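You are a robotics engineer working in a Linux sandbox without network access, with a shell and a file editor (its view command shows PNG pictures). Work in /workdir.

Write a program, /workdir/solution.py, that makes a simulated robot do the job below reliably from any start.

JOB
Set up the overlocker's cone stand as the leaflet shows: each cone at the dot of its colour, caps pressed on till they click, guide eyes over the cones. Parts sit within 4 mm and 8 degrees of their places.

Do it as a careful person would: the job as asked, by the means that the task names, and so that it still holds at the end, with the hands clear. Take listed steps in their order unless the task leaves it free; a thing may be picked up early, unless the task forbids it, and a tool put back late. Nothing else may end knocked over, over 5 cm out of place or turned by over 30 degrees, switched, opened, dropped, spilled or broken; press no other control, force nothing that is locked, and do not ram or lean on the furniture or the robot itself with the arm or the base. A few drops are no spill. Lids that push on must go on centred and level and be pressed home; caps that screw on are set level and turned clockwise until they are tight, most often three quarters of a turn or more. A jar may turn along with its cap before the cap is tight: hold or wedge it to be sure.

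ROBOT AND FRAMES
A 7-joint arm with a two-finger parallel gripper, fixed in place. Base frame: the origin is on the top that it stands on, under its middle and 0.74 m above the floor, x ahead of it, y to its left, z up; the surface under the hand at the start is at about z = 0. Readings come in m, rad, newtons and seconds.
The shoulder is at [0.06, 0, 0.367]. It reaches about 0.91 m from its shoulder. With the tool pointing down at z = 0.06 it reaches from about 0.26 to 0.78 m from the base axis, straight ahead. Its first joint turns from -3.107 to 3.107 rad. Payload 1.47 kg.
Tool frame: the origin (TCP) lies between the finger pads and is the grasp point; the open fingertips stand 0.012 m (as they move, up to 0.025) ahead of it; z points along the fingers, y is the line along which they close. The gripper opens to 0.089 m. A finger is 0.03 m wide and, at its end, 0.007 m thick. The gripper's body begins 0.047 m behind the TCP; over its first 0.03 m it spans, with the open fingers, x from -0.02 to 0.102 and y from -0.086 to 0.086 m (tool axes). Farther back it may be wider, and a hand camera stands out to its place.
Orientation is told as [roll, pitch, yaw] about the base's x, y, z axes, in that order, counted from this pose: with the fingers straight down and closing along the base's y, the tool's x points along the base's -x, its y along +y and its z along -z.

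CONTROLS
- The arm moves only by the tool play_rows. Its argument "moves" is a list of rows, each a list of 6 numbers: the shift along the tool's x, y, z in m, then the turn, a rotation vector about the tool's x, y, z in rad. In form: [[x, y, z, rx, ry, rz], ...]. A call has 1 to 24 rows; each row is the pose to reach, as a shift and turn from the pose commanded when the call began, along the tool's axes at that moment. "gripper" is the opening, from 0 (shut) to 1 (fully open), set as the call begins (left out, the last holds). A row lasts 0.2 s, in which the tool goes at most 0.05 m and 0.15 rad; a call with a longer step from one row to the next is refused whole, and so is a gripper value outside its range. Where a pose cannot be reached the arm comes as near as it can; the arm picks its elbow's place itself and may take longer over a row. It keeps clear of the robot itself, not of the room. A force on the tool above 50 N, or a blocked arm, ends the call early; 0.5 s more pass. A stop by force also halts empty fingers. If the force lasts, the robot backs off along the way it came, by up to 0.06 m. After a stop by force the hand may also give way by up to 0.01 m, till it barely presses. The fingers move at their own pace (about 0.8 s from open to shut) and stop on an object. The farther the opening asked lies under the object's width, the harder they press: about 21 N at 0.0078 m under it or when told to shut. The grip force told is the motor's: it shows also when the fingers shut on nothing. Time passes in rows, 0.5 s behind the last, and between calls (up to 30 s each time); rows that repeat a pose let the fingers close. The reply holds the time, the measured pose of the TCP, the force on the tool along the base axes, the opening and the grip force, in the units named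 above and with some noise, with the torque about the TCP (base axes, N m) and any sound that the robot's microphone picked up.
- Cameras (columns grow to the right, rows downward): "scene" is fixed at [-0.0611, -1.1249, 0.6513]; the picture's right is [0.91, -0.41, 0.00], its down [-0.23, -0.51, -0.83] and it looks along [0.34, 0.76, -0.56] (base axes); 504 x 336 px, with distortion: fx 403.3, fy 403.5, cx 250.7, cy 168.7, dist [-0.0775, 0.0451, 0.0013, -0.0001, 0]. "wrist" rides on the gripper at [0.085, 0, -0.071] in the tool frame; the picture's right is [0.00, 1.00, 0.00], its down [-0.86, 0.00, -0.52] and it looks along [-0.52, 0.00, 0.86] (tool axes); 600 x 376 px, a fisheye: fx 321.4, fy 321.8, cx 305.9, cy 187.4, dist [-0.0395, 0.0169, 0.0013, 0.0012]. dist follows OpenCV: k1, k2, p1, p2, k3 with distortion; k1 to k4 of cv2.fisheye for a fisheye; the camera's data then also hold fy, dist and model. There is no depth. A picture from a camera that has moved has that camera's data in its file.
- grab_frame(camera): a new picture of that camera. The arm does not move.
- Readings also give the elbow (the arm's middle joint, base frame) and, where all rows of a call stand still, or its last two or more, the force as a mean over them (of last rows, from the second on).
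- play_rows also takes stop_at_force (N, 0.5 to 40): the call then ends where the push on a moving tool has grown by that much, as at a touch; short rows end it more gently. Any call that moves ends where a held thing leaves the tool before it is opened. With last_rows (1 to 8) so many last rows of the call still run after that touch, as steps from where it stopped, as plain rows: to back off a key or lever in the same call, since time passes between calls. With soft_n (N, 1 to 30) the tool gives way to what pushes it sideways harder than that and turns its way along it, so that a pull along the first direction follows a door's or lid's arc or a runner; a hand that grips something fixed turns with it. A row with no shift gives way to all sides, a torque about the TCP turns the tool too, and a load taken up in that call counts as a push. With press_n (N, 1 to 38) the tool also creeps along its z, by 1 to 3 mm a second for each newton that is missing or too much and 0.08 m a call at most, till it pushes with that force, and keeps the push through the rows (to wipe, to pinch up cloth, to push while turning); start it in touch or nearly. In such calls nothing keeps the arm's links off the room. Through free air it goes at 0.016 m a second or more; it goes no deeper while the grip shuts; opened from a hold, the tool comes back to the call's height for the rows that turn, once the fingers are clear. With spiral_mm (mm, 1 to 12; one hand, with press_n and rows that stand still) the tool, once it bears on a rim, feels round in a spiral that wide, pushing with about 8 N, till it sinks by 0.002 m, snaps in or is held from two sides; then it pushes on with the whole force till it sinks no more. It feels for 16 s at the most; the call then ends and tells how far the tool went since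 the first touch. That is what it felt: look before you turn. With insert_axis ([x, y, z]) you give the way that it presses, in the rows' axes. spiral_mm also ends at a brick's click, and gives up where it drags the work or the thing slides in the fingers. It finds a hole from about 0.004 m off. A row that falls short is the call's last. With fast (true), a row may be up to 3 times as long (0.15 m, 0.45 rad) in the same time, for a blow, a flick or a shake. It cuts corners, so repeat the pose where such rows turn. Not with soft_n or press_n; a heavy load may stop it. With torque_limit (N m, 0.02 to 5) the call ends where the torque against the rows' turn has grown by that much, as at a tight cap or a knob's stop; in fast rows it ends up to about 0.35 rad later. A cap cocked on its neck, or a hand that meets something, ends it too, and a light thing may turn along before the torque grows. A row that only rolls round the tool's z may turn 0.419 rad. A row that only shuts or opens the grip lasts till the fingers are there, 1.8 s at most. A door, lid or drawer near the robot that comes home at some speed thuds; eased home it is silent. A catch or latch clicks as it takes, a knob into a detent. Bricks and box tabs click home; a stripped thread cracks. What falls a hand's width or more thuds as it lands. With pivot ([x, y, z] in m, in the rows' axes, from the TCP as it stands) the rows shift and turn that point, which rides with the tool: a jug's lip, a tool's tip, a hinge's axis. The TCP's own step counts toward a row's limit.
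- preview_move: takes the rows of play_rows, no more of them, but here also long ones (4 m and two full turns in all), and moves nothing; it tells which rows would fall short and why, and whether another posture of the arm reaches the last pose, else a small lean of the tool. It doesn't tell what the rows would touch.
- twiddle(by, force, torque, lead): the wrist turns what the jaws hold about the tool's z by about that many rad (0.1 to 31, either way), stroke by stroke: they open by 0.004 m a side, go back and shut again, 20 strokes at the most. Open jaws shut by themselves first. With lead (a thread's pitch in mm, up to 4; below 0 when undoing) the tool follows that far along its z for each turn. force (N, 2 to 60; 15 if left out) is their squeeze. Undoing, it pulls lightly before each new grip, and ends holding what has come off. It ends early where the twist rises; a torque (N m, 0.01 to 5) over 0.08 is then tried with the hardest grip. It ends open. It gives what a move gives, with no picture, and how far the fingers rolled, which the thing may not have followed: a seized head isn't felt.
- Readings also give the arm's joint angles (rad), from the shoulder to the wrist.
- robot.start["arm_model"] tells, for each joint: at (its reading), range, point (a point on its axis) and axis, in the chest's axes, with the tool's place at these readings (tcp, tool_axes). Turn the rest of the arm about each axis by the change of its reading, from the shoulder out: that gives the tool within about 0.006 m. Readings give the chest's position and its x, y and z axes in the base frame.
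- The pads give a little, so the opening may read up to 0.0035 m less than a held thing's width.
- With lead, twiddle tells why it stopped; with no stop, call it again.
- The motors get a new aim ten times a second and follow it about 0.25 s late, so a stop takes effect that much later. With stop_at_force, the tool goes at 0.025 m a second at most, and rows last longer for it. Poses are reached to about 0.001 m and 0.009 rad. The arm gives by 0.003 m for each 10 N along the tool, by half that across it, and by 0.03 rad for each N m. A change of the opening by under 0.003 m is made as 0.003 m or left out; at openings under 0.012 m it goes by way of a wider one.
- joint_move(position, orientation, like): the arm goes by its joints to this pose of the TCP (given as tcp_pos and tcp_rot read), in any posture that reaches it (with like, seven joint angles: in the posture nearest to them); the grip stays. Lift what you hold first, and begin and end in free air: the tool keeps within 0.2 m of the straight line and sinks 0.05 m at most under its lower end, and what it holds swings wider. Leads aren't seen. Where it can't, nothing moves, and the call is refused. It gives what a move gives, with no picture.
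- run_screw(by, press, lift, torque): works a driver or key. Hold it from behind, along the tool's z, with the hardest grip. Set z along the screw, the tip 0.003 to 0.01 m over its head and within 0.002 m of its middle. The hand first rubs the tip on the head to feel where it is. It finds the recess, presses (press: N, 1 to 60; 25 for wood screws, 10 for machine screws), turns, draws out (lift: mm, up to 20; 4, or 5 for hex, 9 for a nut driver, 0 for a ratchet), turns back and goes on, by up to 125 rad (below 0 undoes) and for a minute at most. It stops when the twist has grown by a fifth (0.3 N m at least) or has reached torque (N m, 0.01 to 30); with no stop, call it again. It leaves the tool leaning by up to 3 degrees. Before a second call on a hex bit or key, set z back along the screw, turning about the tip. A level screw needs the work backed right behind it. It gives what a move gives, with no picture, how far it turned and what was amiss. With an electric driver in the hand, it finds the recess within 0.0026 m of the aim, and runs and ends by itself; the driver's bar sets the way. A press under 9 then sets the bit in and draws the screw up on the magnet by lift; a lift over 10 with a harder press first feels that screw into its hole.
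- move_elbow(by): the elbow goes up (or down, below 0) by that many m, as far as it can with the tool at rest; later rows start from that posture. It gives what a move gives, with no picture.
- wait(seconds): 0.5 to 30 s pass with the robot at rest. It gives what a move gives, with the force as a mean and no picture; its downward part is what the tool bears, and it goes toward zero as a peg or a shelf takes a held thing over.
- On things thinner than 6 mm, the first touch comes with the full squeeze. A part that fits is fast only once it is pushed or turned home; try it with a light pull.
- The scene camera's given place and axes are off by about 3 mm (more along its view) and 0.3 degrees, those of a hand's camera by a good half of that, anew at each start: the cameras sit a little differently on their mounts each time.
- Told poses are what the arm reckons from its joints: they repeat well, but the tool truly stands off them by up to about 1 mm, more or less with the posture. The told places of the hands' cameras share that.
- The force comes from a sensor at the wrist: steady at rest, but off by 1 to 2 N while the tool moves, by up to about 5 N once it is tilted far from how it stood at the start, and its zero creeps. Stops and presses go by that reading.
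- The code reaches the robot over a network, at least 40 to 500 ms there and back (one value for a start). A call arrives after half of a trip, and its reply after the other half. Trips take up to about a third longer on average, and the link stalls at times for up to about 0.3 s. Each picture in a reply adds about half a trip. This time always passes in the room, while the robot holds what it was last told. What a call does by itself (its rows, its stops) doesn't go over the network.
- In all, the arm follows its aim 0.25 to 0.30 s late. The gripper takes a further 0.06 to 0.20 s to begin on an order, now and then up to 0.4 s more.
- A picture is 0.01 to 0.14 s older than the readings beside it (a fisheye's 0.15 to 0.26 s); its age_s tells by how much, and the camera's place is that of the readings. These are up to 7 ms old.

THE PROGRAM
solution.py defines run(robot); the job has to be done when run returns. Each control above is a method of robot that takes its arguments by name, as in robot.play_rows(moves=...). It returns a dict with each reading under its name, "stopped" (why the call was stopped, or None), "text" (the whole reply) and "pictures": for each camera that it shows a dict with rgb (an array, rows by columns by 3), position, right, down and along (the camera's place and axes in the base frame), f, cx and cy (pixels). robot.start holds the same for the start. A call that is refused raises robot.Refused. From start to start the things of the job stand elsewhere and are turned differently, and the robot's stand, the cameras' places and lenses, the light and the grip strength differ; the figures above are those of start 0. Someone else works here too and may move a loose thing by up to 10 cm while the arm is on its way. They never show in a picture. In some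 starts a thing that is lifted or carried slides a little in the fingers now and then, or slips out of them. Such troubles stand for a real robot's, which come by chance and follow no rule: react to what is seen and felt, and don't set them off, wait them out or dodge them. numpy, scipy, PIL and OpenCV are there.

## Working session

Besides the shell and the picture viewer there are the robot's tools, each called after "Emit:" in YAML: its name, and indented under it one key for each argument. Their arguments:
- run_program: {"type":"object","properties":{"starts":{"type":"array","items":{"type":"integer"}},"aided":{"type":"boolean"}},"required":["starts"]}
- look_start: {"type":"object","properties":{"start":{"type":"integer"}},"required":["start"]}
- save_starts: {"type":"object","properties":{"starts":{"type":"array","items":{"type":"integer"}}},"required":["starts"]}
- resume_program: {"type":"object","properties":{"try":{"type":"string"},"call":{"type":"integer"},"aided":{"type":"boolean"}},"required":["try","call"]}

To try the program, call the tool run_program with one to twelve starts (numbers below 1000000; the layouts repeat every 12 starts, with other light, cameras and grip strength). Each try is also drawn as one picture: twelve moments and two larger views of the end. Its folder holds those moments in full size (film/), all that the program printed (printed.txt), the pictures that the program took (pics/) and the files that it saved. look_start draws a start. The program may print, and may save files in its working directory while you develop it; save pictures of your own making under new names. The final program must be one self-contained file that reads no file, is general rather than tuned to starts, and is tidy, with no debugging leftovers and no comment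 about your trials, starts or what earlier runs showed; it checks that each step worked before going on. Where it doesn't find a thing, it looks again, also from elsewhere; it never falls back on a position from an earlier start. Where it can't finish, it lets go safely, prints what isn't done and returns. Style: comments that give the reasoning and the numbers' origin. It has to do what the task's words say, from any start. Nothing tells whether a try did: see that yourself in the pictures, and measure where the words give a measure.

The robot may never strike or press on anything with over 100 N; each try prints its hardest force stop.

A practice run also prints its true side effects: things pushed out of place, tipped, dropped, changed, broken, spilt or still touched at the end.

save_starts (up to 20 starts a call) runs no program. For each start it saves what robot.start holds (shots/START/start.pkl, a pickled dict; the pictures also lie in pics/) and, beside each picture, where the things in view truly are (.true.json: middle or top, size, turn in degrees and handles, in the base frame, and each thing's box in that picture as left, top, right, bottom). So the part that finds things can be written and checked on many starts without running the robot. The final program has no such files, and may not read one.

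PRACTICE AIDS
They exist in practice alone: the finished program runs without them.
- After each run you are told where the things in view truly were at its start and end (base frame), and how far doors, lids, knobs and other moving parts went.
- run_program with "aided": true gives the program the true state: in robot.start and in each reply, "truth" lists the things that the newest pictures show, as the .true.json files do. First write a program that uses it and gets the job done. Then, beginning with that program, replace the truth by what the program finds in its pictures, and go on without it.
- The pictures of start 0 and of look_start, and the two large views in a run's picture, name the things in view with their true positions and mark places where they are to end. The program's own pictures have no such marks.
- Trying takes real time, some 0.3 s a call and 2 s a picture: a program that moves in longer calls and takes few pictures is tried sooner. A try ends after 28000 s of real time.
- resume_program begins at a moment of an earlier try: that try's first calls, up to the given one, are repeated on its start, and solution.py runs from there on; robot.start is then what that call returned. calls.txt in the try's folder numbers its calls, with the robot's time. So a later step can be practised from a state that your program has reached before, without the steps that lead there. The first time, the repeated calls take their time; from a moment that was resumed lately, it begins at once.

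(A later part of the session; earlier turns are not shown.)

```bash
cd /workdir && cat src/10_geometry.py src/20_shapes.py src/30_camera.py
```

```text
import contextlib
import heapq
import itertools

import cv2
import numpy as np
from scipy import ndimage
from scipy.spatial.transform import Rotation

UP = np.array([0.0, 0.0, 1.0])


# ---------------------------------------------------------------- poses (4 x 4 matrices)

def pose(position=(0, 0, 0), rotation=np.eye(3)):
    out = np.eye(4)
    out[:3, :3], out[:3, 3] = rotation, position
    return out


def inverse(a):
    return pose(-a[:3, :3].T @ a[:3, 3], a[:3, :3].T)


def apply(a, points):
    return np.asarray(points, float) @ a[:3, :3].T + a[:3, 3]


def shifted(a, by):
    return pose(a[:3, 3] + by, a[:3, :3])


def turn(x=0.0, y=0.0, z=0.0):
    return Rotation.from_rotvec([x, y, z]).as_matrix()


def rotvec(rotation):
    return Rotation.from_matrix(rotation).as_rotvec()


def gap(a, b):
    """Distance and angle between two poses."""
    return np.linalg.norm(a[:3, 3] - b[:3, 3]), np.linalg.norm(rotvec(a[:3, :3].T @ b[:3, :3]))


def wrap(angle, period=2 * np.pi):
    return (angle + period / 2) % period - period / 2


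def heading(vector):
    return np.arctan2(vector[1], vector[0])


def unit(vector):
    return vector / (np.linalg.norm(vector, axis=-1, keepdims=True) + 1e-12)


def lean_of(a):
    """Angle between the z axis of a pose and the vertical."""
    return np.arccos(np.clip(a[2, 2], -1, 1))


# ---------------------------------------------------------------- solids

def circle(centre, radius, spacing):
    """Points and tangents along a level circle."""
    count = int(np.clip(2 * np.pi * radius / spacing, 10, 72))
    angle = (np.arange(count) + 0.5) * 2 * np.pi / count
    out = np.c_[np.cos(angle), np.sin(angle), 0 * angle]
    return np.asarray(centre) + radius * out, np.cross(UP, out)


def line(a, b, spacing):
    """Points and tangents along a straight edge, short of its ends, where edges blur together."""
    a, b = np.asarray(a, float), np.asarray(b, float)
    count = int(np.clip(np.linalg.norm(b - a) / spacing, 2, 50))
    share = (np.arange(count) + 1.0) / (count + 1)
    return a + share[:, None] * (b - a), np.tile(unit(b - a), (count, 1))


class Round:
    """A cylinder or cut cone along z. `rims` says which of its two rims show as clean edges; a `domed` top
    shows one only on its far side, against what lies behind."""

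    def __init__(self, z0, z1, r0, r1=None, at=(0.0, 0.0), rims=(True, True), domed=False):
        self.z0, self.z1, self.r0, self.r1 = z0, z1, r0, r0 if r1 is None else r1
        self.at, self.rims, self.domed = np.array([at[0], at[1], 0.0]), rims, domed
        self.slope = (self.r1 - self.r0) / (z1 - z0)

    def edges(self, eye, spacing):
        ends = ((self.z0, self.r0), (self.z1, self.r1))
        found = [circle(self.at + z * UP, r, spacing) for (z, r), shows in zip(ends, self.rims) if shows]
        eye = eye - self.at
        cosine = (self.r0 + self.slope * (eye[2] - self.z0)) / (np.hypot(eye[0], eye[1]) + 1e-9)
        if self.domed:
            points, tangents = found.pop()
            far = unit((points - self.at)[:, :2]) @ unit(eye[:2]) < cosine
            found.append((points[far], tangents[far]))
        if abs(cosine) < 1 and self.z1 - self.z0 > 2 * spacing:
            for angle in heading(eye) + np.array([-1, 1]) * np.arccos(cosine):
                out = np.array([np.cos(angle), np.sin(angle), 0])
                found.append(line(*(self.at + z * UP + r * out for z, r in ends), spacing))
        return found

    def blocks(self, start, way, grow):
        """Which of the segments start + t * way, 0 < t < 1, pass through the solid."""
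        start = start - self.at
        rise = np.where(np.abs(way[:, 2]) < 1e-9, 1e-9, way[:, 2])
        ends = (np.array([[self.z0 - grow], [self.z1 + grow]]) - start[:, 2]) / rise
        first, last = np.maximum(ends.min(0), 0), np.minimum(ends.max(0), 1)
        radius, widening = self.r0 + grow + self.slope * (start[:, 2] - self.z0), self.slope * way[:, 2]
        a = (way[:, :2] ** 2).sum(1) - widening ** 2
        b = (start[:, :2] * way[:, :2]).sum(1) - radius * widening
        c = (start[:, :2] ** 2).sum(1) - radius ** 2
        t = np.array([first, last, np.clip(-b / np.where(np.abs(a) < 1e-12, 1e-12, a), first, last)])
        return (first < last) & ((a * t * t + 2 * b * t + c).min(0) < 0)

    def distance(self, points):
        points = points - self.at
        z = points[..., 2]
        radius = self.r0 + self.slope * (np.clip(z, self.z0, self.z1) - self.z0)
        side, end = np.hypot(points[..., 0], points[..., 1]) - radius, np.maximum(self.z0 - z, z - self.z1)
        return np.hypot(np.maximum(side, 0), np.maximum(end, 0)) + np.minimum(np.maximum(side, end), 0)

    def skin(self, spacing):
        count = max(2, int((self.z1 - self.z0) / spacing) + 1)
        rings = zip(np.linspace(self.z0, self.z1, count), np.linspace(self.r0, self.r1, count))
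        return np.vstack([circle(self.at + z * UP, r, spacing)[0] for z, r in rings])


class Box:
    """A box between two corners. `foot` says whether its four lower edges show cleanly from above."""

    def __init__(self, low, high, foot=True):
        self.low, self.high, self.foot = np.minimum(low, high), np.maximum(low, high), foot

    def edges(self, eye, spacing):
        found = []
        for axis, a, b in itertools.product(range(3), (self.low, self.high), (self.low, self.high)):
            ends = np.array([self.low, self.high])
            ends[:, (axis + 1) % 3], ends[:, (axis + 2) % 3] = a[(axis + 1) % 3], b[(axis + 2) % 3]
            if self.foot or ends[1, 2] > self.low[2] or eye[2] < self.low[2]:
                found.append(line(*ends, spacing))
        return found

    def blocks(self, start, way, grow):
        way = np.where(np.abs(way) < 1e-9, 1e-9, way)
        ends = np.array([(self.low - grow - start) / way, (self.high + grow - start) / way])
        return np.maximum(ends.min(0).max(1), 0) < np.minimum(ends.max(0).min(1), 1)

    def distance(self, points):
        out = np.maximum(self.low - points, points - self.high)
        return np.linalg.norm(np.maximum(out, 0), axis=-1) + np.minimum(out.max(-1), 0)

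    def skin(self, spacing):
        axes = [np.linspace(a, b, max(2, int(np.ceil((b - a) / spacing)) + 1)) for a, b in zip(self.low, self.high)]
        points = np.stack(np.meshgrid(*axes), -1).reshape(-1, 3)
        return points[self.distance(points) > -1e-9]


class Shape:
    """Solids, and flat marks on them: (centre, radius or half side, is it round)."""

    def __init__(self, solids, marks=(), unseen=()):
        self.solids, self.marks, self.unseen = list(solids), list(marks), list(unseen)
        self.skin = np.vstack([solid.skin(0.008) for solid in self.solids + self.unseen])
        self.centre = (self.skin.min(0) + self.skin.max(0)) / 2
        self.radius = np.linalg.norm(self.skin - self.centre, axis=1).max()

    def edges(self, eye, spacing):
        """Points and tangents of the edges that the shape does not itself hide from the eye."""
        found = [edge for solid in self.solids for edge in solid.edges(eye, spacing)]
        for centre, size, is_round in self.marks:
            if is_round:
                found.append(circle(centre, size, spacing / 2))
            else:
                corners = np.asarray(centre) + size * np.array([[1, 1, 0], [-1, 1, 0], [-1, -1, 0], [1, -1, 0]])
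                found += [line(corners[i - 1], corners[i], spacing / 2) for i in range(4)]
        points, tangents = (np.vstack(column) for column in zip(*found))
        # The sight line starts 1 mm off the edge and the solids are shrunk a hair, so no edge hides itself.
        start = points + 0.001 * unit(eye - points)
        shown = ~np.any([solid.blocks(start, eye - start, -0.00005) for solid in self.solids], 0)
        return points[shown], tangents[shown]

    def blocks(self, start, way, grow):
        return np.any([solid.blocks(start, way, grow) for solid in self.solids + self.unseen], 0)

    def distance(self, points):
        return np.min([solid.distance(points) for solid in self.solids + self.unseen], 0)


def hidden(points, eye, blockers, grow):
    """Which points are hidden from the eye by any of the (shape, pose) pairs, grown by a margin."""
    out = np.zeros(len(points), bool)
    way = eye - points
    for shape, where in blockers:
        to_centre = apply(where, shape.centre) - points
        along = np.clip((to_centre * way).sum(1) / (way * way).sum(1), 0, 1)
        near = np.linalg.norm(to_centre - along[:, None] * way, axis=1) < shape.radius + grow
        if near.any():
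            out[near] |= shape.blocks(apply(inverse(where), points[near]), way[near] @ where[:3, :3], grow)
    return out


# ---------------------------------------------------------------- the kit
# Sizes come from fitting these shapes to close pictures of the parts (good to about 0.3 mm). Each part has
# its origin in the middle of its foot. The stand's origin is on the table under the middle of the pin row,
# with x along the row and y towards the mast's socket.

PIN_X = (-0.108, -0.036, 0.036, 0.108)
PLATE_TOP, PIN_SHOULDER, PIN_TOP = 0.0142, 0.0991, 0.1151
DOT_Y, DOT_RADIUS = -0.0365, 0.0072
SOCKET_Y, SOCKET_TOP = 0.042, 0.046
CAP_HEIGHT, MAST_LENGTH, MAST_REST, BLOCK_TOP = 0.02, 0.2, 0.006, 0.03

STAND = Shape(
    [Box((-0.1497, -0.048, 0.003), (0.1497, 0.0573, 0.0129), foot=False),
     Box((-0.012, SOCKET_Y - 0.012, PLATE_TOP), (0.012, SOCKET_Y + 0.012, SOCKET_TOP))]
    + [solid for x in PIN_X for solid in (
        Round(PLATE_TOP, PIN_SHOULDER, 0.0037, at=(x, 0)),
        Round(PIN_SHOULDER, PIN_TOP - 0.001, 0.00257, at=(x, 0), rims=(False, False)),
        Round(PIN_TOP - 0.001, PIN_TOP, 0.00257, 0.0016, at=(x, 0), rims=(False, True)))],
    [((0, SOCKET_Y, SOCKET_TOP), 0.0051, False)] + [((x, DOT_Y, PLATE_TOP), DOT_RADIUS, True) for x in PIN_X])

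SHAPES = {
    "pad": Shape([Round(0, 0.0072, 0.0248)], [((0, 0, 0.0078), 0.0041, True)]),
    "holder": Shape([Round(0, 0.0238, 0.0162, 0.0109), Round(0.0238, 0.0378, 0.0077)],
                    [((0, 0, 0.0378), 0.0041, True)]),
    "cone": Shape([Round(0, 0.0042, 0.0251, rims=(False, True)),
                   Round(0.0042, 0.0644, 0.0227, 0.0204, rims=(False, True), domed=True),
                   Round(0.0644, 0.0683, 0.0194, 0.0084, rims=(False, False)), Round(0.0683, 0.0756, 0.0084)],
                  [((0, 0, 0.0756), 0.0045, True)]),
    "cap": Shape([Round(0, 0.0024, 0.015), Round(0.0024, 0.019, 0.008, rims=(False, False)),
                  Round(0.019, CAP_HEIGHT, 0.008, 0.0074, rims=(False, True))]),
    "mast": Shape([Box((-0.0048, -0.0048, 0), (0.0048, 0.0048, MAST_LENGTH))]),
    # The wire eyes reach 42 mm towards -y, like the pins from the socket; their rings are too thin to fit.
    "bar": Shape([Box((-0.1216, -0.0099, 0), (0.1216, 0.0099, 0.0177), foot=False)]
                 + [Box((x - 0.001, -0.035, 0.013), (x + 0.001, -0.0099, 0.0145), foot=False) for x in PIN_X],
                 [((0, 0, 0), 0.0051, False)], [Round(0.013, 0.015, 0.007, at=(x, -SOCKET_Y)) for x in PIN_X]),
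    "block": Shape([Box((-0.03, -0.03, 0), (0.03, 0.03, BLOCK_TOP), foot=False)]),
}
# The leaflet is an A3 card that leans back by 30 degrees; its origin is the middle of its lower edge. Its
# place is found to about 8 mm, so the hand keeps clear of a slab that much larger.
LEAFLET_LEAN = 0.52
LEAFLET = Shape([Box((-0.21, 0, 0), (0.21, 0.001, 0.297))], unseen=[Box((-0.218, -0.006, 0), (0.218, 0.04, 0.305))])

# ---------------------------------------------------------------- the robot's own shape

AXIS = np.array([0.06, 0.0, 0.0])
# The black board that the arm stands on, its pedestal, the arm's column and the pole behind it.
MOUNT = Shape([Box((-0.137, -0.130, 0.066), (0.135, 0.177, 0.108)), Round(0, 0.066, 0.118),
               Round(0.108, 0.122, 0.064, at=AXIS), Round(0.122, 0.42, 0.05, at=AXIS),
               Round(0.108, 1.2, 0.04, at=(-0.1, 0.14))])
FULL_OPENING = 0.0889
CAMERA_AT, CAMERA_LOOKS = np.array([0.085, 0, -0.071]), unit(np.array([-0.516, 0, 0.856]))


def fingertip(opening):
    """How far the fingertips stand ahead of the TCP: they swing on 55 mm links, upright at a 17.8 mm gap."""
    return np.sqrt(0.055 ** 2 - (opening / 2 - 0.0089) ** 2) - 0.03


def fingers(opening):
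    """Both fingers with their links, in the tool frame."""
    half, tip = opening / 2, fingertip(opening)
    spans = ((0.016, half, half + 0.007, tip - 0.039, tip),
             (0.012, half, half + 0.011, tip - 0.039, tip - 0.014),
             (0.016, half + 0.003, half + 0.020, tip - 0.055, tip - 0.037),
             (0.016, min(0.014, half), half + 0.012, -0.08, tip - 0.05),
             (0.009, half + 0.003, half + 0.034, tip - 0.068, tip - 0.047),
             (0.007, 0.03, half + 0.042, -0.098, tip - 0.062))
    return Shape([Box((-x, side * y0, z0), (x, side * y1, z1)) for x, y0, y1, z0, z1 in spans for side in (-1, 1)])


# Palm, housing, wrist, the box on the hand's back, and the camera with its strut (tool frame).
HAND = Shape([Box((-0.021, -0.04, -0.08), (0.021, 0.04, -0.047)), Box((-0.03, -0.048, -0.11), (0.03, 0.048, -0.075)),
              Box((-0.037, -0.048, -0.15), (0.037, 0.048, -0.1)), Round(-0.25, -0.15, 0.042),
              Box((-0.057, -0.02, -0.128), (-0.03, 0.02, -0.082)),
              Box((0.073, -0.013, -0.1), (0.106, 0.013, -0.064)),
              Box((0.03, -0.006, -0.14), (0.06, 0.006, -0.108)), Box((0.055, -0.006, -0.12), (0.085, 0.006, -0.088))])


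# ---------------------------------------------------------------- pictures

class View:
    """One picture with its camera, and the (shape, pose) pairs of the hand that stand in it."""

    def __init__(self, picture, hand=()):
        left, _, right = np.linalg.svd(np.array([picture["right"], picture["down"], picture["along"]], float).T)
        self.told = pose(picture["position"], left @ right)
        self.pose = self.told
        self.focal = np.array([picture["f"], picture.get("fy", picture["f"])], float)
        self.middle = np.array([picture["cx"], picture["cy"]], float)
        self.dist = np.array(picture.get("dist", np.zeros(5)), float)
        self.fisheye = picture.get("model") == "fisheye"
        self.rgb = np.asarray(picture["rgb"], np.float32)
        self.smooth = cv2.GaussianBlur(self.rgb, (0, 0), 0.6)
        # Brightness, red against green and blue against green, as logarithms: the difference between two
        # neighbouring places then depends neither on the light nor on the camera's colour cast.
        self.tones = np.log(self.smooth + 6) @ np.float32([[1 / 3, 1, 0], [1 / 3, -1, -1], [1 / 3, 0, 1]])
        self.size = np.array(self.rgb.shape[1::-1])
        self.hand = list(hand)
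        # Grain: the median size of what a light blur takes away; edges are too few to count in it.
        self.grain = float(np.median(np.abs(self.rgb - cv2.GaussianBlur(self.rgb, (0, 0), 1.2))))

    @property
    def eye(self):
        return self.pose[:3, 3]

    def _bend(self, angle):
        k = self.dist
        return 1 + k[0] * angle ** 2 + k[1] * angle ** 4 + k[2] * angle ** 6 + k[3] * angle ** 8

    def project(self, points):
        x, y, z = np.moveaxis((np.asarray(points, float) - self.eye) @ self.pose[:3, :3], -1, 0)
        if self.fisheye:
            radius = np.hypot(x, y) + 1e-12
            angle = np.minimum(np.arctan2(radius, z), 1.5)
            flat = np.stack([x, y], -1) * (angle * self._bend(angle) / radius)[..., None]
        else:
            x, y = np.clip([x, y] / np.maximum(z, 1e-6), -2, 2)
            k1, k2, p1, p2, k3 = self.dist
            r2 = x * x + y * y
            gain = 1 + k1 * r2 + k2 * r2 ** 2 + k3 * r2 ** 3
            flat = np.stack([x * gain + 2 * p1 * x * y + p2 * (r2 + 2 * x * x),
                             y * gain + p1 * (r2 + 2 * y * y) + 2 * p2 * x * y], -1)
        return flat * self.focal + self.middle

    def rays(self, pixels):
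        flat = (np.asarray(pixels, float) - self.middle) / self.focal
        if self.fisheye:
            bent = np.linalg.norm(flat, axis=-1, keepdims=True) + 1e-12
            angle = bent
            for _ in range(8):
                angle = bent / self._bend(angle)
            local = np.concatenate([flat / bent * np.sin(angle), np.cos(angle)], -1)
        else:
            straight = cv2.undistortPoints(flat.reshape(-1, 1, 2), np.eye(3), self.dist).reshape(flat.shape)
            local = unit(np.concatenate([straight, np.ones_like(flat[..., :1])], -1))
        return local @ self.pose[:3, :3].T

    def on_level(self, pixels, z):
        """Where the pixels' rays meet the level plane at height z."""
        rays = self.rays(pixels)
        return self.eye + rays * ((z - self.eye[2]) / np.minimum(rays[..., 2], -1e-3))[..., None]

    def within(self, pixels, border=4):
        return np.all((pixels > border) & (pixels < self.size - 1 - border), -1)

    def colours(self, pixels, image=None):
        pixels = np.asarray(pixels, np.float32)
        flat = pixels.reshape(-1, pixels.shape[-2], 2)
        out = cv2.remap(self.smooth if image is None else image, flat, None, cv2.INTER_LINEAR,
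                        borderMode=cv2.BORDER_REPLICATE)
        return out.reshape(*pixels.shape[:-1], -1)

    def tone(self, points):
        return self.colours(self.project(points), self.tones)

    def shows(self, points, blockers=(), grow=0.001):
        """Which points lie in the picture with nothing known in front of them."""
        shown = self.within(self.project(points))
        # The camera sits up to 2.5 mm off its told place on the hand, so the fingers get that margin.
        shown[shown] = ~(hidden(points[shown], self.eye, self.hand, 0.0025)
                         | hidden(points[shown], self.eye, blockers, grow))
        return shown


# ---------------------------------------------------------------- fitting a shape to the edges in pictures

class Outline:
    """The visible edge points of a shape at a pose in one view, with their normals in the picture."""

    def __init__(self, view, shape, where, blockers):
        self.pixel = np.linalg.norm(apply(where, shape.centre) - view.eye) / view.focal[0]
        points, tangents = shape.edges(apply(inverse(where), view.eye), 3 * self.pixel)
        self.all = len(points)
        shown = view.shows(apply(where, points), blockers)
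        self.view, self.local = view, points[shown]
        self.points = apply(where, self.local)
        self.pixels = view.project(self.points)
        self.along = unit(view.project(self.points + 1e-4 * tangents[shown] @ where[:3, :3].T) - self.pixels)
        self.normals = self.along[:, ::-1] * [1, -1]

    def contrast(self, offsets):
        """Colour change per pixel across each edge point, at these offsets along its normal."""
        at = self.pixels[:, None] + offsets[:, None] * self.normals[:, None]
        step, side = 0.6 * self.normals[:, None], self.along[:, None]
        change = sum(self.view.colours(at + step + k * side) - self.view.colours(at - step + k * side)
                     for k in (-1, 0, 1))
        return np.sqrt((change ** 2).mean(-1)) / 3.6

    def trust(self, contrast):
        """0 for what grain or soft shading gives, near 1 for a plain edge."""
        floor = 1.0 + 0.6 * self.view.grain
        return np.clip((contrast - floor) / (contrast + 2 * floor), 0, 1)

    def nearest_edges(self, reach):
        """For each point the offset to the likeliest edge within reach, and the trust in it."""
        offsets = np.arange(-reach - 0.5, reach + 0.51, 0.5)
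        contrast = self.contrast(offsets)
        before, here, after = contrast[:, :-2], contrast[:, 1:-1], contrast[:, 2:]
        merit = self.trust(here) * ((here >= before) & (here > after)) * np.exp(-(offsets[1:-1] / reach) ** 2)
        rows, best = np.arange(len(merit)), merit.argmax(1)
        before, here, after = before[rows, best], here[rows, best], after[rows, best]
        fine = np.clip(0.5 * (before - after) / np.minimum(before - 2 * here + after, -1e-6), -0.5, 0.5)
        return offsets[best + 1] + 0.5 * fine, self.trust(here) * (merit[rows, best] > 0)

    def best_shift(self, moves):
        """Of these small shifts of the whole shape, the one that lays most of the outline on edges."""
        pixels = self.view.project(self.points + moves[:, None])
        step = 0.8 * self.normals
        change = self.view.colours(pixels + step) - self.view.colours(pixels - step)
        return self.trust(np.sqrt((change ** 2).mean(-1)) / 1.6).sum(1)


class Fit:
    """A fitted pose. `support` is the share of the visible outline that lies on edges, `seen` the share of
    the outline that is visible, `spread` the covariance of shift and turn (base axes)."""

    def __init__(self, where, support=0.0, seen=0.0, spread=np.eye(6)):
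        self.pose, self.support, self.seen, self.spread = where, support, seen, spread


def search(views, shape, guess, blockers, moves):
    """The guess, shifted by the one of `moves` that suits the pictures best."""
    outlines = [Outline(view, shape, guess, blockers) for view in views]
    score = sum(outline.best_shift(moves) for outline in outlines if len(outline.points))
    return shifted(guess, moves[np.argmax(score)]) if np.ndim(score) else guess


def grid(reach, step, a=(1, 0, 0), b=(0, 1, 0)):
    ticks = np.arange(-round(reach / step), round(reach / step) + 1) * step
    return np.array([i * np.asarray(a, float) + j * np.asarray(b, float) for i in ticks for j in ticks])


def fit(views, shape, guess, doubt, blockers=(), reaches=(4, 3, 2, 2, 1.5), axes=np.eye(3), pivot=(0, 0, 0)):
    """Gauss-Newton fit of the pose to the edges. `doubt` holds the standard deviations of the guess, as the
    shift of the shape's point `pivot` and the turn, both along `axes`; a tiny one locks that freedom."""
    frame = np.kron(np.eye(2), axes)
    frame[3:, :3] = np.cross(np.eye(3), guess[:3, :3] @ pivot) @ axes
    stiffness = frame @ np.diag(np.asarray(doubt, float) ** -2) @ frame.T
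    where, result = guess, Fit(guess)
    for reach in reaches:
        slopes, misses, trusts, plays, total = [], [], [], [], 0
        for view in views:
            outline = Outline(view, shape, where, blockers)
            total += outline.all
            if len(outline.points) < 4:
                continue
            # Close up, the shapes' own error of 0.6 mm is more than a pixel.
            play = max(1.0, 0.0006 / outline.pixel)
            miss, trust = outline.nearest_edges(np.round(2 * reach * play) / 2)
            by_shift = np.stack([((view.project(outline.points + 1e-5 * axis) - outline.pixels)
                                  * outline.normals).sum(1) / 1e-5 for axis in np.eye(3)], 1)
            slopes.append(np.c_[by_shift, np.cross(outline.points - where[:3, 3], by_shift)])
            misses.append(miss)
            trusts.append(trust)
            plays.append(np.full(len(miss), play))
        if not slopes:
            return Fit(where)
        play, trust = np.concatenate(plays), np.concatenate(trusts)
        slope, miss = np.vstack(slopes) / play[:, None], np.concatenate(misses) / play
        off = np.r_[where[:3, 3] - guess[:3, 3], rotvec(where[:3, :3] @ guess[:3, :3].T)]
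        step = np.zeros(6)
        for _ in range(5):
            # Edges are found to 0.25 px, but neighbours err alike: all points together count as 40 at most.
            weight = trust / (1 + ((miss - slope @ step) / (0.3 * reach)) ** 2) ** 2
            weight *= min(1, 40 / (weight.sum() + 1e-9)) / 0.25 ** 2
            normal = slope.T @ (slope * weight[:, None]) + stiffness
            step = np.linalg.solve(normal, slope.T @ (weight * miss) - stiffness @ off)
        where = pose(where[:3, 3] + step[:3], turn(*step[3:]) @ where[:3, :3])
        support = np.mean((trust > 0.1) & (np.abs(miss - slope @ step) < 1.0))
        result = Fit(where, support, len(miss) / total, np.linalg.inv(normal))
    return result
```

```bash
cd /workdir && cat src/35_spotting.py src/40_kinematics.py src/50_arm.py
```

```text
# ---------------------------------------------------------------- spotting things on the table

class Look:
    """How a thing stands out from the table: pairs of points on it and beside it (its own x and y, at the
    height `level`), and the step in tone between them with its tolerance. With no step, any strong colour."""

    def __init__(self, level, inner, outer, step=None, tolerance=None, yaws=(0.0,)):
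        self.level, self.inner, self.outer = level, np.array(inner, float), np.array(outer, float)
        self.step, self.tolerance, self.yaws = step, tolerance, yaws

    @classmethod
    def disc(cls, level, inner, outer, *tone):
        spokes = circle((0, 0, 0), 1, 0.5)[0]
        return cls(level, inner * spokes, outer * spokes, *tone)

    @classmethod
    def slab(cls, level, inner, outer, *tone):
        """From the half sizes of a rectangle on the thing and one around it; tried at every 4 degrees."""
        spots = [(x, side, 0) for x in np.linspace(-1, 1, 6) for side in (-1, 1)]
        ends = [(-1, 0, 0), (1, 0, 0)] * 2
        return cls(level, np.multiply(spots + ends, (*inner, 0)),
                   np.vstack([np.multiply(spots, (inner[0], outer[1], 0)), np.multiply(ends, (*outer, 0))]),
                   *tone, np.radians(np.arange(0, 180, 4)))

    def likeness(self, step, anywhere=False):
        """From 0 to 1. With `anywhere`, a dark thing may also lie on the stand's pale plate."""
        if self.step is None:
            return np.clip((np.hypot(step[..., 1], step[..., 2]) - 0.3) / 0.2, 0, 1)
        miss = (step - np.float32(self.step)) / np.float32(self.tolerance)
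        like = np.exp(-np.einsum("...i,...i", miss, miss))
        return np.maximum(like, self.likeness(step + np.float32(PALE))) if anywhere and self.step[0] < 0 else like

    def steps(self, view, where, blockers=()):
        """The steps in tone that the view shows round a thing standing at this pose."""
        inner, outer = (apply(where, points + self.level * UP) for points in (self.inner, self.outer))
        shown = view.shows(inner, blockers) & view.shows(outer, blockers)
        return (view.tone(inner) - view.tone(outer))[shown]

    def step_in(self, views, where, blockers=()):
        """The median of those steps in all the views; not a number if none shows them."""
        steps = np.vstack([self.steps(view, where, blockers) for view in views])
        return np.median(steps, 0) if len(steps) else np.full(3, np.nan)

    def spot(self, view, middle, reach, cell, anywhere=False):
        """(score, pose) for each place within reach of the middle that looks like the thing."""
        margin = int(np.linalg.norm(self.outer, axis=1).max() / cell) + 2
        ticks = np.arange(-int(reach / cell) - margin, int(reach / cell) + margin + 1) * cell
        places = np.stack(np.meshgrid(middle[0] + ticks, middle[1] + ticks, self.level, indexing="ij"), -1)[:, :, 0]
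        pixels = view.project(places)
        tones = view.colours(pixels, view.tones) * view.within(pixels, 0)[..., None]
        count = len(ticks) - 2 * margin

        def moved(by):
            i, j = margin + np.round(by[:2] / cell).astype(int)
            return tones[i:i + count, j:j + count]

        scores = np.array([np.mean([self.likeness(moved(turn(z=yaw) @ a) - moved(turn(z=yaw) @ b), anywhere)
                                    for a, b in zip(self.inner, self.outer)], 0) for yaw in self.yaws])
        score = ndimage.gaussian_filter(scores.max(0), 1)
        peaks = np.argwhere((score > 0.3) & (score == ndimage.maximum_filter(score, 9)))
        return [(score[i, j], pose(places[i + margin, j + margin] * [1, 1, 0], turn(z=self.yaws[scores[:, i, j].argmax()])))
                for i, j in peaks]


# The steps are medians over pictures of the kit in varied light; the tolerances cover their scatter.
PALE = (0.36, 0.03, -0.07)
LOOKS = {
    "stand": Look.slab(0.013, (0.135, 0.04), (0.168, 0.07), PALE, (0.25, 0.08, 0.09)),
    "mast": Look.slab(0.01, (0.085, 0), (0.115, 0.012), (0.65, 0.02, -0.03), (0.45, 0.08, 0.09)),
    "bar": Look.slab(0.012, (0.108, 0), (0.14, 0.024), (-0.18, -0.055, 0.06), (0.3, 0.05, 0.05)),
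    "block": Look.disc(0.028, 0.018, 0.055, (0, 0.18, -0.27), (0.35, 0.1, 0.13)),
    "cone": Look.disc(0.035, 0.017, 0.042),
    "pad": Look.disc(0.007, 0.016, 0.033, (-0.46, 0.03, 0.02), (0.2, 0.08, 0.08)),
    "holder": Look.disc(0.014, 0.007, 0.026, (-1.0, 0.02, 0), (0.45, 0.12, 0.12)),
    "cap": Look.disc(0.006, 0.007, 0.022, (0.36, 0.03, -0.04), (0.25, 0.08, 0.08)),
}
DOT, HOLE = Look.disc(PLATE_TOP, 0.003, 0.011), Look.disc(SOCKET_TOP, 0.002, 0.009)


def hue_of(step):
    """The hue of a step in tone, as an angle. Dots and thread give steps of 0.5 or more, grey things none."""
    return heading(step[1:]) if np.hypot(*step[1:]) > 0.2 else np.nan


def same_hue(a, b):
    """A cone's hue is within 10 degrees of its dot's, and the four colours are at least 60 degrees apart."""
    return abs(wrap(a - b)) < 0.5


# ---------------------------------------------------------------- the arm's kinematics

class Chain:
    """The arm as the start's arm_model tells it; all methods take stacks of postures or poses."""

    def __init__(self, start):
        model = start["arm_model"]
        chest = pose(start["chest position"], np.array(start["chest axes"], float).T)
        self.zero, self.limits = np.array(model["at"], float), np.array(model["range"], float)
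        self.points, self.axes = apply(chest, model["point"]), unit(np.array(model["axis"], float) @ chest[:3, :3].T)
        self.tool = chest @ pose(model["tcp"], Rotation.from_matrix(np.array(model["tool_axes"]).T).as_matrix())

    def forward(self, joints):
        """Tool poses, and each joint's point and axis."""
        moved = np.tile(np.eye(4), (len(joints), 1, 1))
        points, axes = [], []
        for point, axis, angle in zip(self.points, self.axes, (joints - self.zero).T):
            points.append(moved[:, :3, :3] @ point + moved[:, :3, 3])
            axes.append(moved[:, :3, :3] @ axis)
            cross = np.cross(np.eye(3), axis)
            step = np.tile(np.eye(4), (len(joints), 1, 1))
            step[:, :3, :3] += np.sin(angle)[:, None, None] * cross + (1 - np.cos(angle))[:, None, None] * cross @ cross
            step[:, :3, 3] = point - step[:, :3, :3] @ point
            moved = moved @ step
        return moved @ self.tool, np.stack(points, 1), np.stack(axes, 1)

    def solve(self, tools, joints, rounds=30, upright=0.3):
        """Damped least squares from these postures. The spare freedom draws joint 3 to zero, which keeps
        the elbow above the line from shoulder to wrist. Gives the postures and whether each got there."""
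        joints = np.array(joints, float)
        for count in range(rounds + 1):
            now, points, axes = self.forward(joints)
            # A radian counts as 0.25 m, the length of the hand.
            miss = np.c_[tools[:, :3, 3] - now[:, :3, 3],
                         0.25 * rotvec(tools[:, :3, :3] @ now[:, :3, :3].transpose(0, 2, 1))]
            if count == rounds:
                return joints, np.linalg.norm(miss, axis=1) < 0.001
            slope = np.concatenate([np.cross(axes, now[:, None, :3, 3] - points), 0.25 * axes], 2)
            back = slope @ np.linalg.inv(slope.transpose(0, 2, 1) @ slope + 2e-5 * np.eye(6))
            spare = np.zeros_like(joints)
            spare[:, 2] = -upright * joints[:, 2] * (count < rounds - 3)
            step = spare + (back @ (miss - (spare[:, None] @ slope)[:, 0])[..., None])[..., 0]
            step /= np.maximum(1, np.abs(step).max(1, keepdims=True) / 0.4)
            joints = np.clip(joints + step, *self.limits.T)

    def plain(self, tools):
        """The elbow-up postures for these tool poses, from a first guess that bends the arm as two links."""
        azimuth, radius, z, side = np.array([polar(tool) for tool in tools]).T[:4]
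        back = np.c_[radius, z] - HAND_LENGTH * np.c_[(tools[:, :2, 2] * np.c_[np.cos(azimuth), np.sin(azimuth)]).sum(1),
                                                      tools[:, 2, 2]]
        # Shoulder at 0.367; links of 0.298 and 0.351, bent against their joints' zeros by 0.177 and 0.4 rad.
        out, rise = back[:, 0] - 0.076, back[:, 1] - 0.367
        span = np.clip(np.hypot(out, rise), 0.15, 0.64)
        shoulder = np.arctan2(out, rise) - np.arccos((0.298 ** 2 + span ** 2 - 0.351 ** 2) / (2 * 0.298 * span)) - 0.177
        elbow = np.arccos((span ** 2 - 0.298 ** 2 - 0.351 ** 2) / (2 * 0.298 * 0.351)) + 0.4
        guess = np.c_[azimuth, shoulder, 0 * z, elbow, 0 * z, np.pi - shoulder - elbow, -side]
        return self.solve(tools, np.clip(guess, *self.limits.T))

    def slack(self, joints):
        """Distance from the nearest joint limit in rad; the elbow is straight at 0.4, which counts as one."""
        return np.minimum(np.minimum(joints - self.limits[:, 0], self.limits[:, 1] - joints).min(1), joints[:, 3] - 0.45)

    def links(self, joints):
        """Middles of balls of 0.055 m that enclose the forearm and the wrist."""
        points = self.forward(joints)[1]
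        share = np.linspace(0, 1, 7)[:, None]
        forearm = points[:, None, 3] * (1 - share) + points[:, None, 4] * share
        return np.concatenate([forearm, (points[:, None, 4] + points[:, None, 6]) / 2], 1)


HAND_LENGTH = 0.247
DOWN = np.diag([-1.0, 1.0, -1.0])


def hand_turn(side, tilt=0.0, roll=0.0):
    """Tool axes with the camera towards the heading `side`; a tilt above 0 leans the hand that way too."""
    return turn(z=side + np.pi) @ DOWN @ turn(y=-tilt) @ turn(x=roll)


def polar(tool):
    """Azimuth and radius about the arm's first axis, height, the camera's side from outward, tilt and roll."""
    out = tool[:3, 3] - AXIS
    yaw, pitch, roll = Rotation.from_matrix(DOWN @ tool[:3, :3]).as_euler("ZYX")
    return np.array([heading(out), np.hypot(out[0], out[1]), out[2], wrap(np.pi - yaw - heading(out)), -pitch, roll])


def from_polar(azimuth, radius, z, side, tilt=0.0, roll=0.0):
    return pose(AXIS + [radius * np.cos(azimuth), radius * np.sin(azimuth), z], hand_turn(azimuth + side, tilt, roll))


def straight(a, b, step=0.04):
    """Poses from a (left out) to b, at steps that a row may take."""
    length, angle = gap(a, b)
    count = max(1, int(np.ceil(max(length / step, angle / (3 * step)))))
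    spin = rotvec(a[:3, :3].T @ b[:3, :3])
    return [pose(a[:3, 3] + share * (b[:3, 3] - a[:3, 3]), a[:3, :3] @ turn(*share * spin))
            for share in np.arange(1, count + 1) / count]


def curved(corners, step=0.04):
    """Poses along legs that are straight in polar terms. They pass round the arm's column, and the camera
    never swings through the inward side, where the last joint has its stop."""
    poses = []
    for a, b in zip(corners, corners[1:]):
        d = b - a
        length = np.linalg.norm([d[0] * max(a[1], b[1]), d[1], d[2]])
        angle = np.linalg.norm([d[0] + d[3], d[4], d[5]])
        count = int(np.ceil(max(length / step, angle / (3 * step)) - 1e-6))
        poses += [from_polar(*(a + d * (i + 1) / count)) for i in range(count)]
    return poses


def clearance(points, obstacles, enough=0.05):
    """For each stack of points (n, m, 3) its least distance to the (shape, pose) obstacles, up to `enough`."""
    least = np.full(points.shape[:2], enough)
    for shape, where in obstacles:
        corners = apply(where, shape.skin)
        near = np.all((points > corners.min(0) - enough) & (points < corners.max(0) + enough), -1)
        if near.any():
            least[near] = np.minimum(least[near], shape.distance(apply(inverse(where), points[near])))
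    return least.min(1)


def carried(tools, points):
    """The points of the tool frame at each of the tool poses."""
    tools = np.asarray(tools)
    return points @ tools[:, :3, :3].transpose(0, 2, 1) + tools[:, None, :3, 3]


# ---------------------------------------------------------------- moving the arm

class Setback(Exception):
    """A step did not work out; the job goes on with another look and another try."""


class Arm:
    """The robot's calls, with the last readings and the pose last commanded, from which rows count."""

    def __init__(self, robot):
        self.robot, self.chain = robot, Chain(robot.start)
        self.clicks = 0
        self._read(robot.start, None)

    def _read(self, reply, aim):
        self.reply, self.joints, self.width = reply, np.array(reply["joint angles"]), reply["width"]
        self.clicks += any(sound in str(reply.get("heard")) for sound in ("snap", "click"))
        self.tool = pose(reply["tcp_pos"], Rotation.from_euler("xyz", reply["tcp_rot"]).as_matrix() @ DOWN)
        # Poses are reached to 1 mm and 0.009 rad. A wider gap means that the robot has given up the aim or
        # that the reckoning has drifted.
        if aim is None or reply["stopped"] or np.any(np.array(gap(aim, self.tool)) > (0.0013, 0.009)):
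            aim = self.tool
        self.aim = aim

    def rows(self, poses):
        local = inverse(self.aim) @ np.asarray(poses)
        spins = rotvec(local[:, :3, :3])
        # Past half a turn a rotation vector flips; the one that goes on the same way round is wanted.
        for before, spin in zip(spins, spins[1:]):
            if np.linalg.norm(spin - before) > np.pi:
                spin -= 2 * np.pi * unit(spin)
        return np.c_[local[:, :3, 3], spins].tolist()

    def play(self, poses, rest=1, **options):
        """Goes through the poses and stays for `rest` more rows. False if the robot stopped on the way."""
        poses = list(poses) + [poses[-1]] * rest
        while poses:
            # 18 rows of 0.12 rad stay well under half a turn, near which rotation vectors are touchy.
            some, poses = poses[:18], poses[18:]
            self._read(self.robot.play_rows(moves=self.rows(some), **options), some[-1])
            if self.reply["stopped"]:
                return False
        return True

    def go(self, goal, step=0.04, **options):
        return self.play(straight(self.aim, goal, step), **options)

    def feel(self, goal, force=3.0, step=0.004):
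        """Creeps to the goal, and stops at a touch. True if nothing was in the way. A stop comes about a
        row late, so the step is also how far the tool pushes on."""
        start, way = self.aim, unit(goal[:3, 3] - self.aim[:3, 3])
        free = self.go(goal, step, rest=0, stop_at_force=force)
        on_line = pose(start[:3, 3] + way * (way @ (self.tool - start)[:3, 3]), goal[:3, :3])
        if not free and np.all(np.array(gap(on_line, self.tool)) < (0.003, 0.02)):
            self.aim = on_line
        return free

    def press_down(self, force, rows, **options):
        self.play([self.aim] * rows, press_n=force, insert_axis=(-self.aim[2, :3]).tolist(), **options)

    def grip(self, opening):
        self.play([self.aim], gripper=share_of(opening))

    def holds(self, grip):
        """Whether the fingers press on something; empty ones reach the opening asked, with no force."""
        return self.reply["grip_force"] > 1.5 and self.width > grip.shut + 0.0005

    def allows(self, poses):
        """The robot's own word on reach and on meeting itself."""
        poses = np.asarray(poses)
        some = poses[np.unique(np.linspace(0, len(poses) - 1, 24).round().astype(int))]
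        return "would fall short" not in self.robot.preview_move(moves=self.rows(some))

    def swing_to(self, goal):
        """Goes by the joints to the elbow-up posture of a pose high above the table."""
        angles = Rotation.from_matrix(goal[:3, :3] @ DOWN).as_euler("xyz")
        like = self.chain.plain(goal[None])[0][0]
        self._read(self.robot.joint_move(position=goal[:3, 3].tolist(), orientation=angles.tolist(),
                                         like=like.tolist()), goal)

    def picture(self, camera):
        return self.robot.grab_frame(camera=camera)["pictures"][camera]


def share_of(opening):
    return float(np.clip(opening / FULL_OPENING, 0, 1))
```

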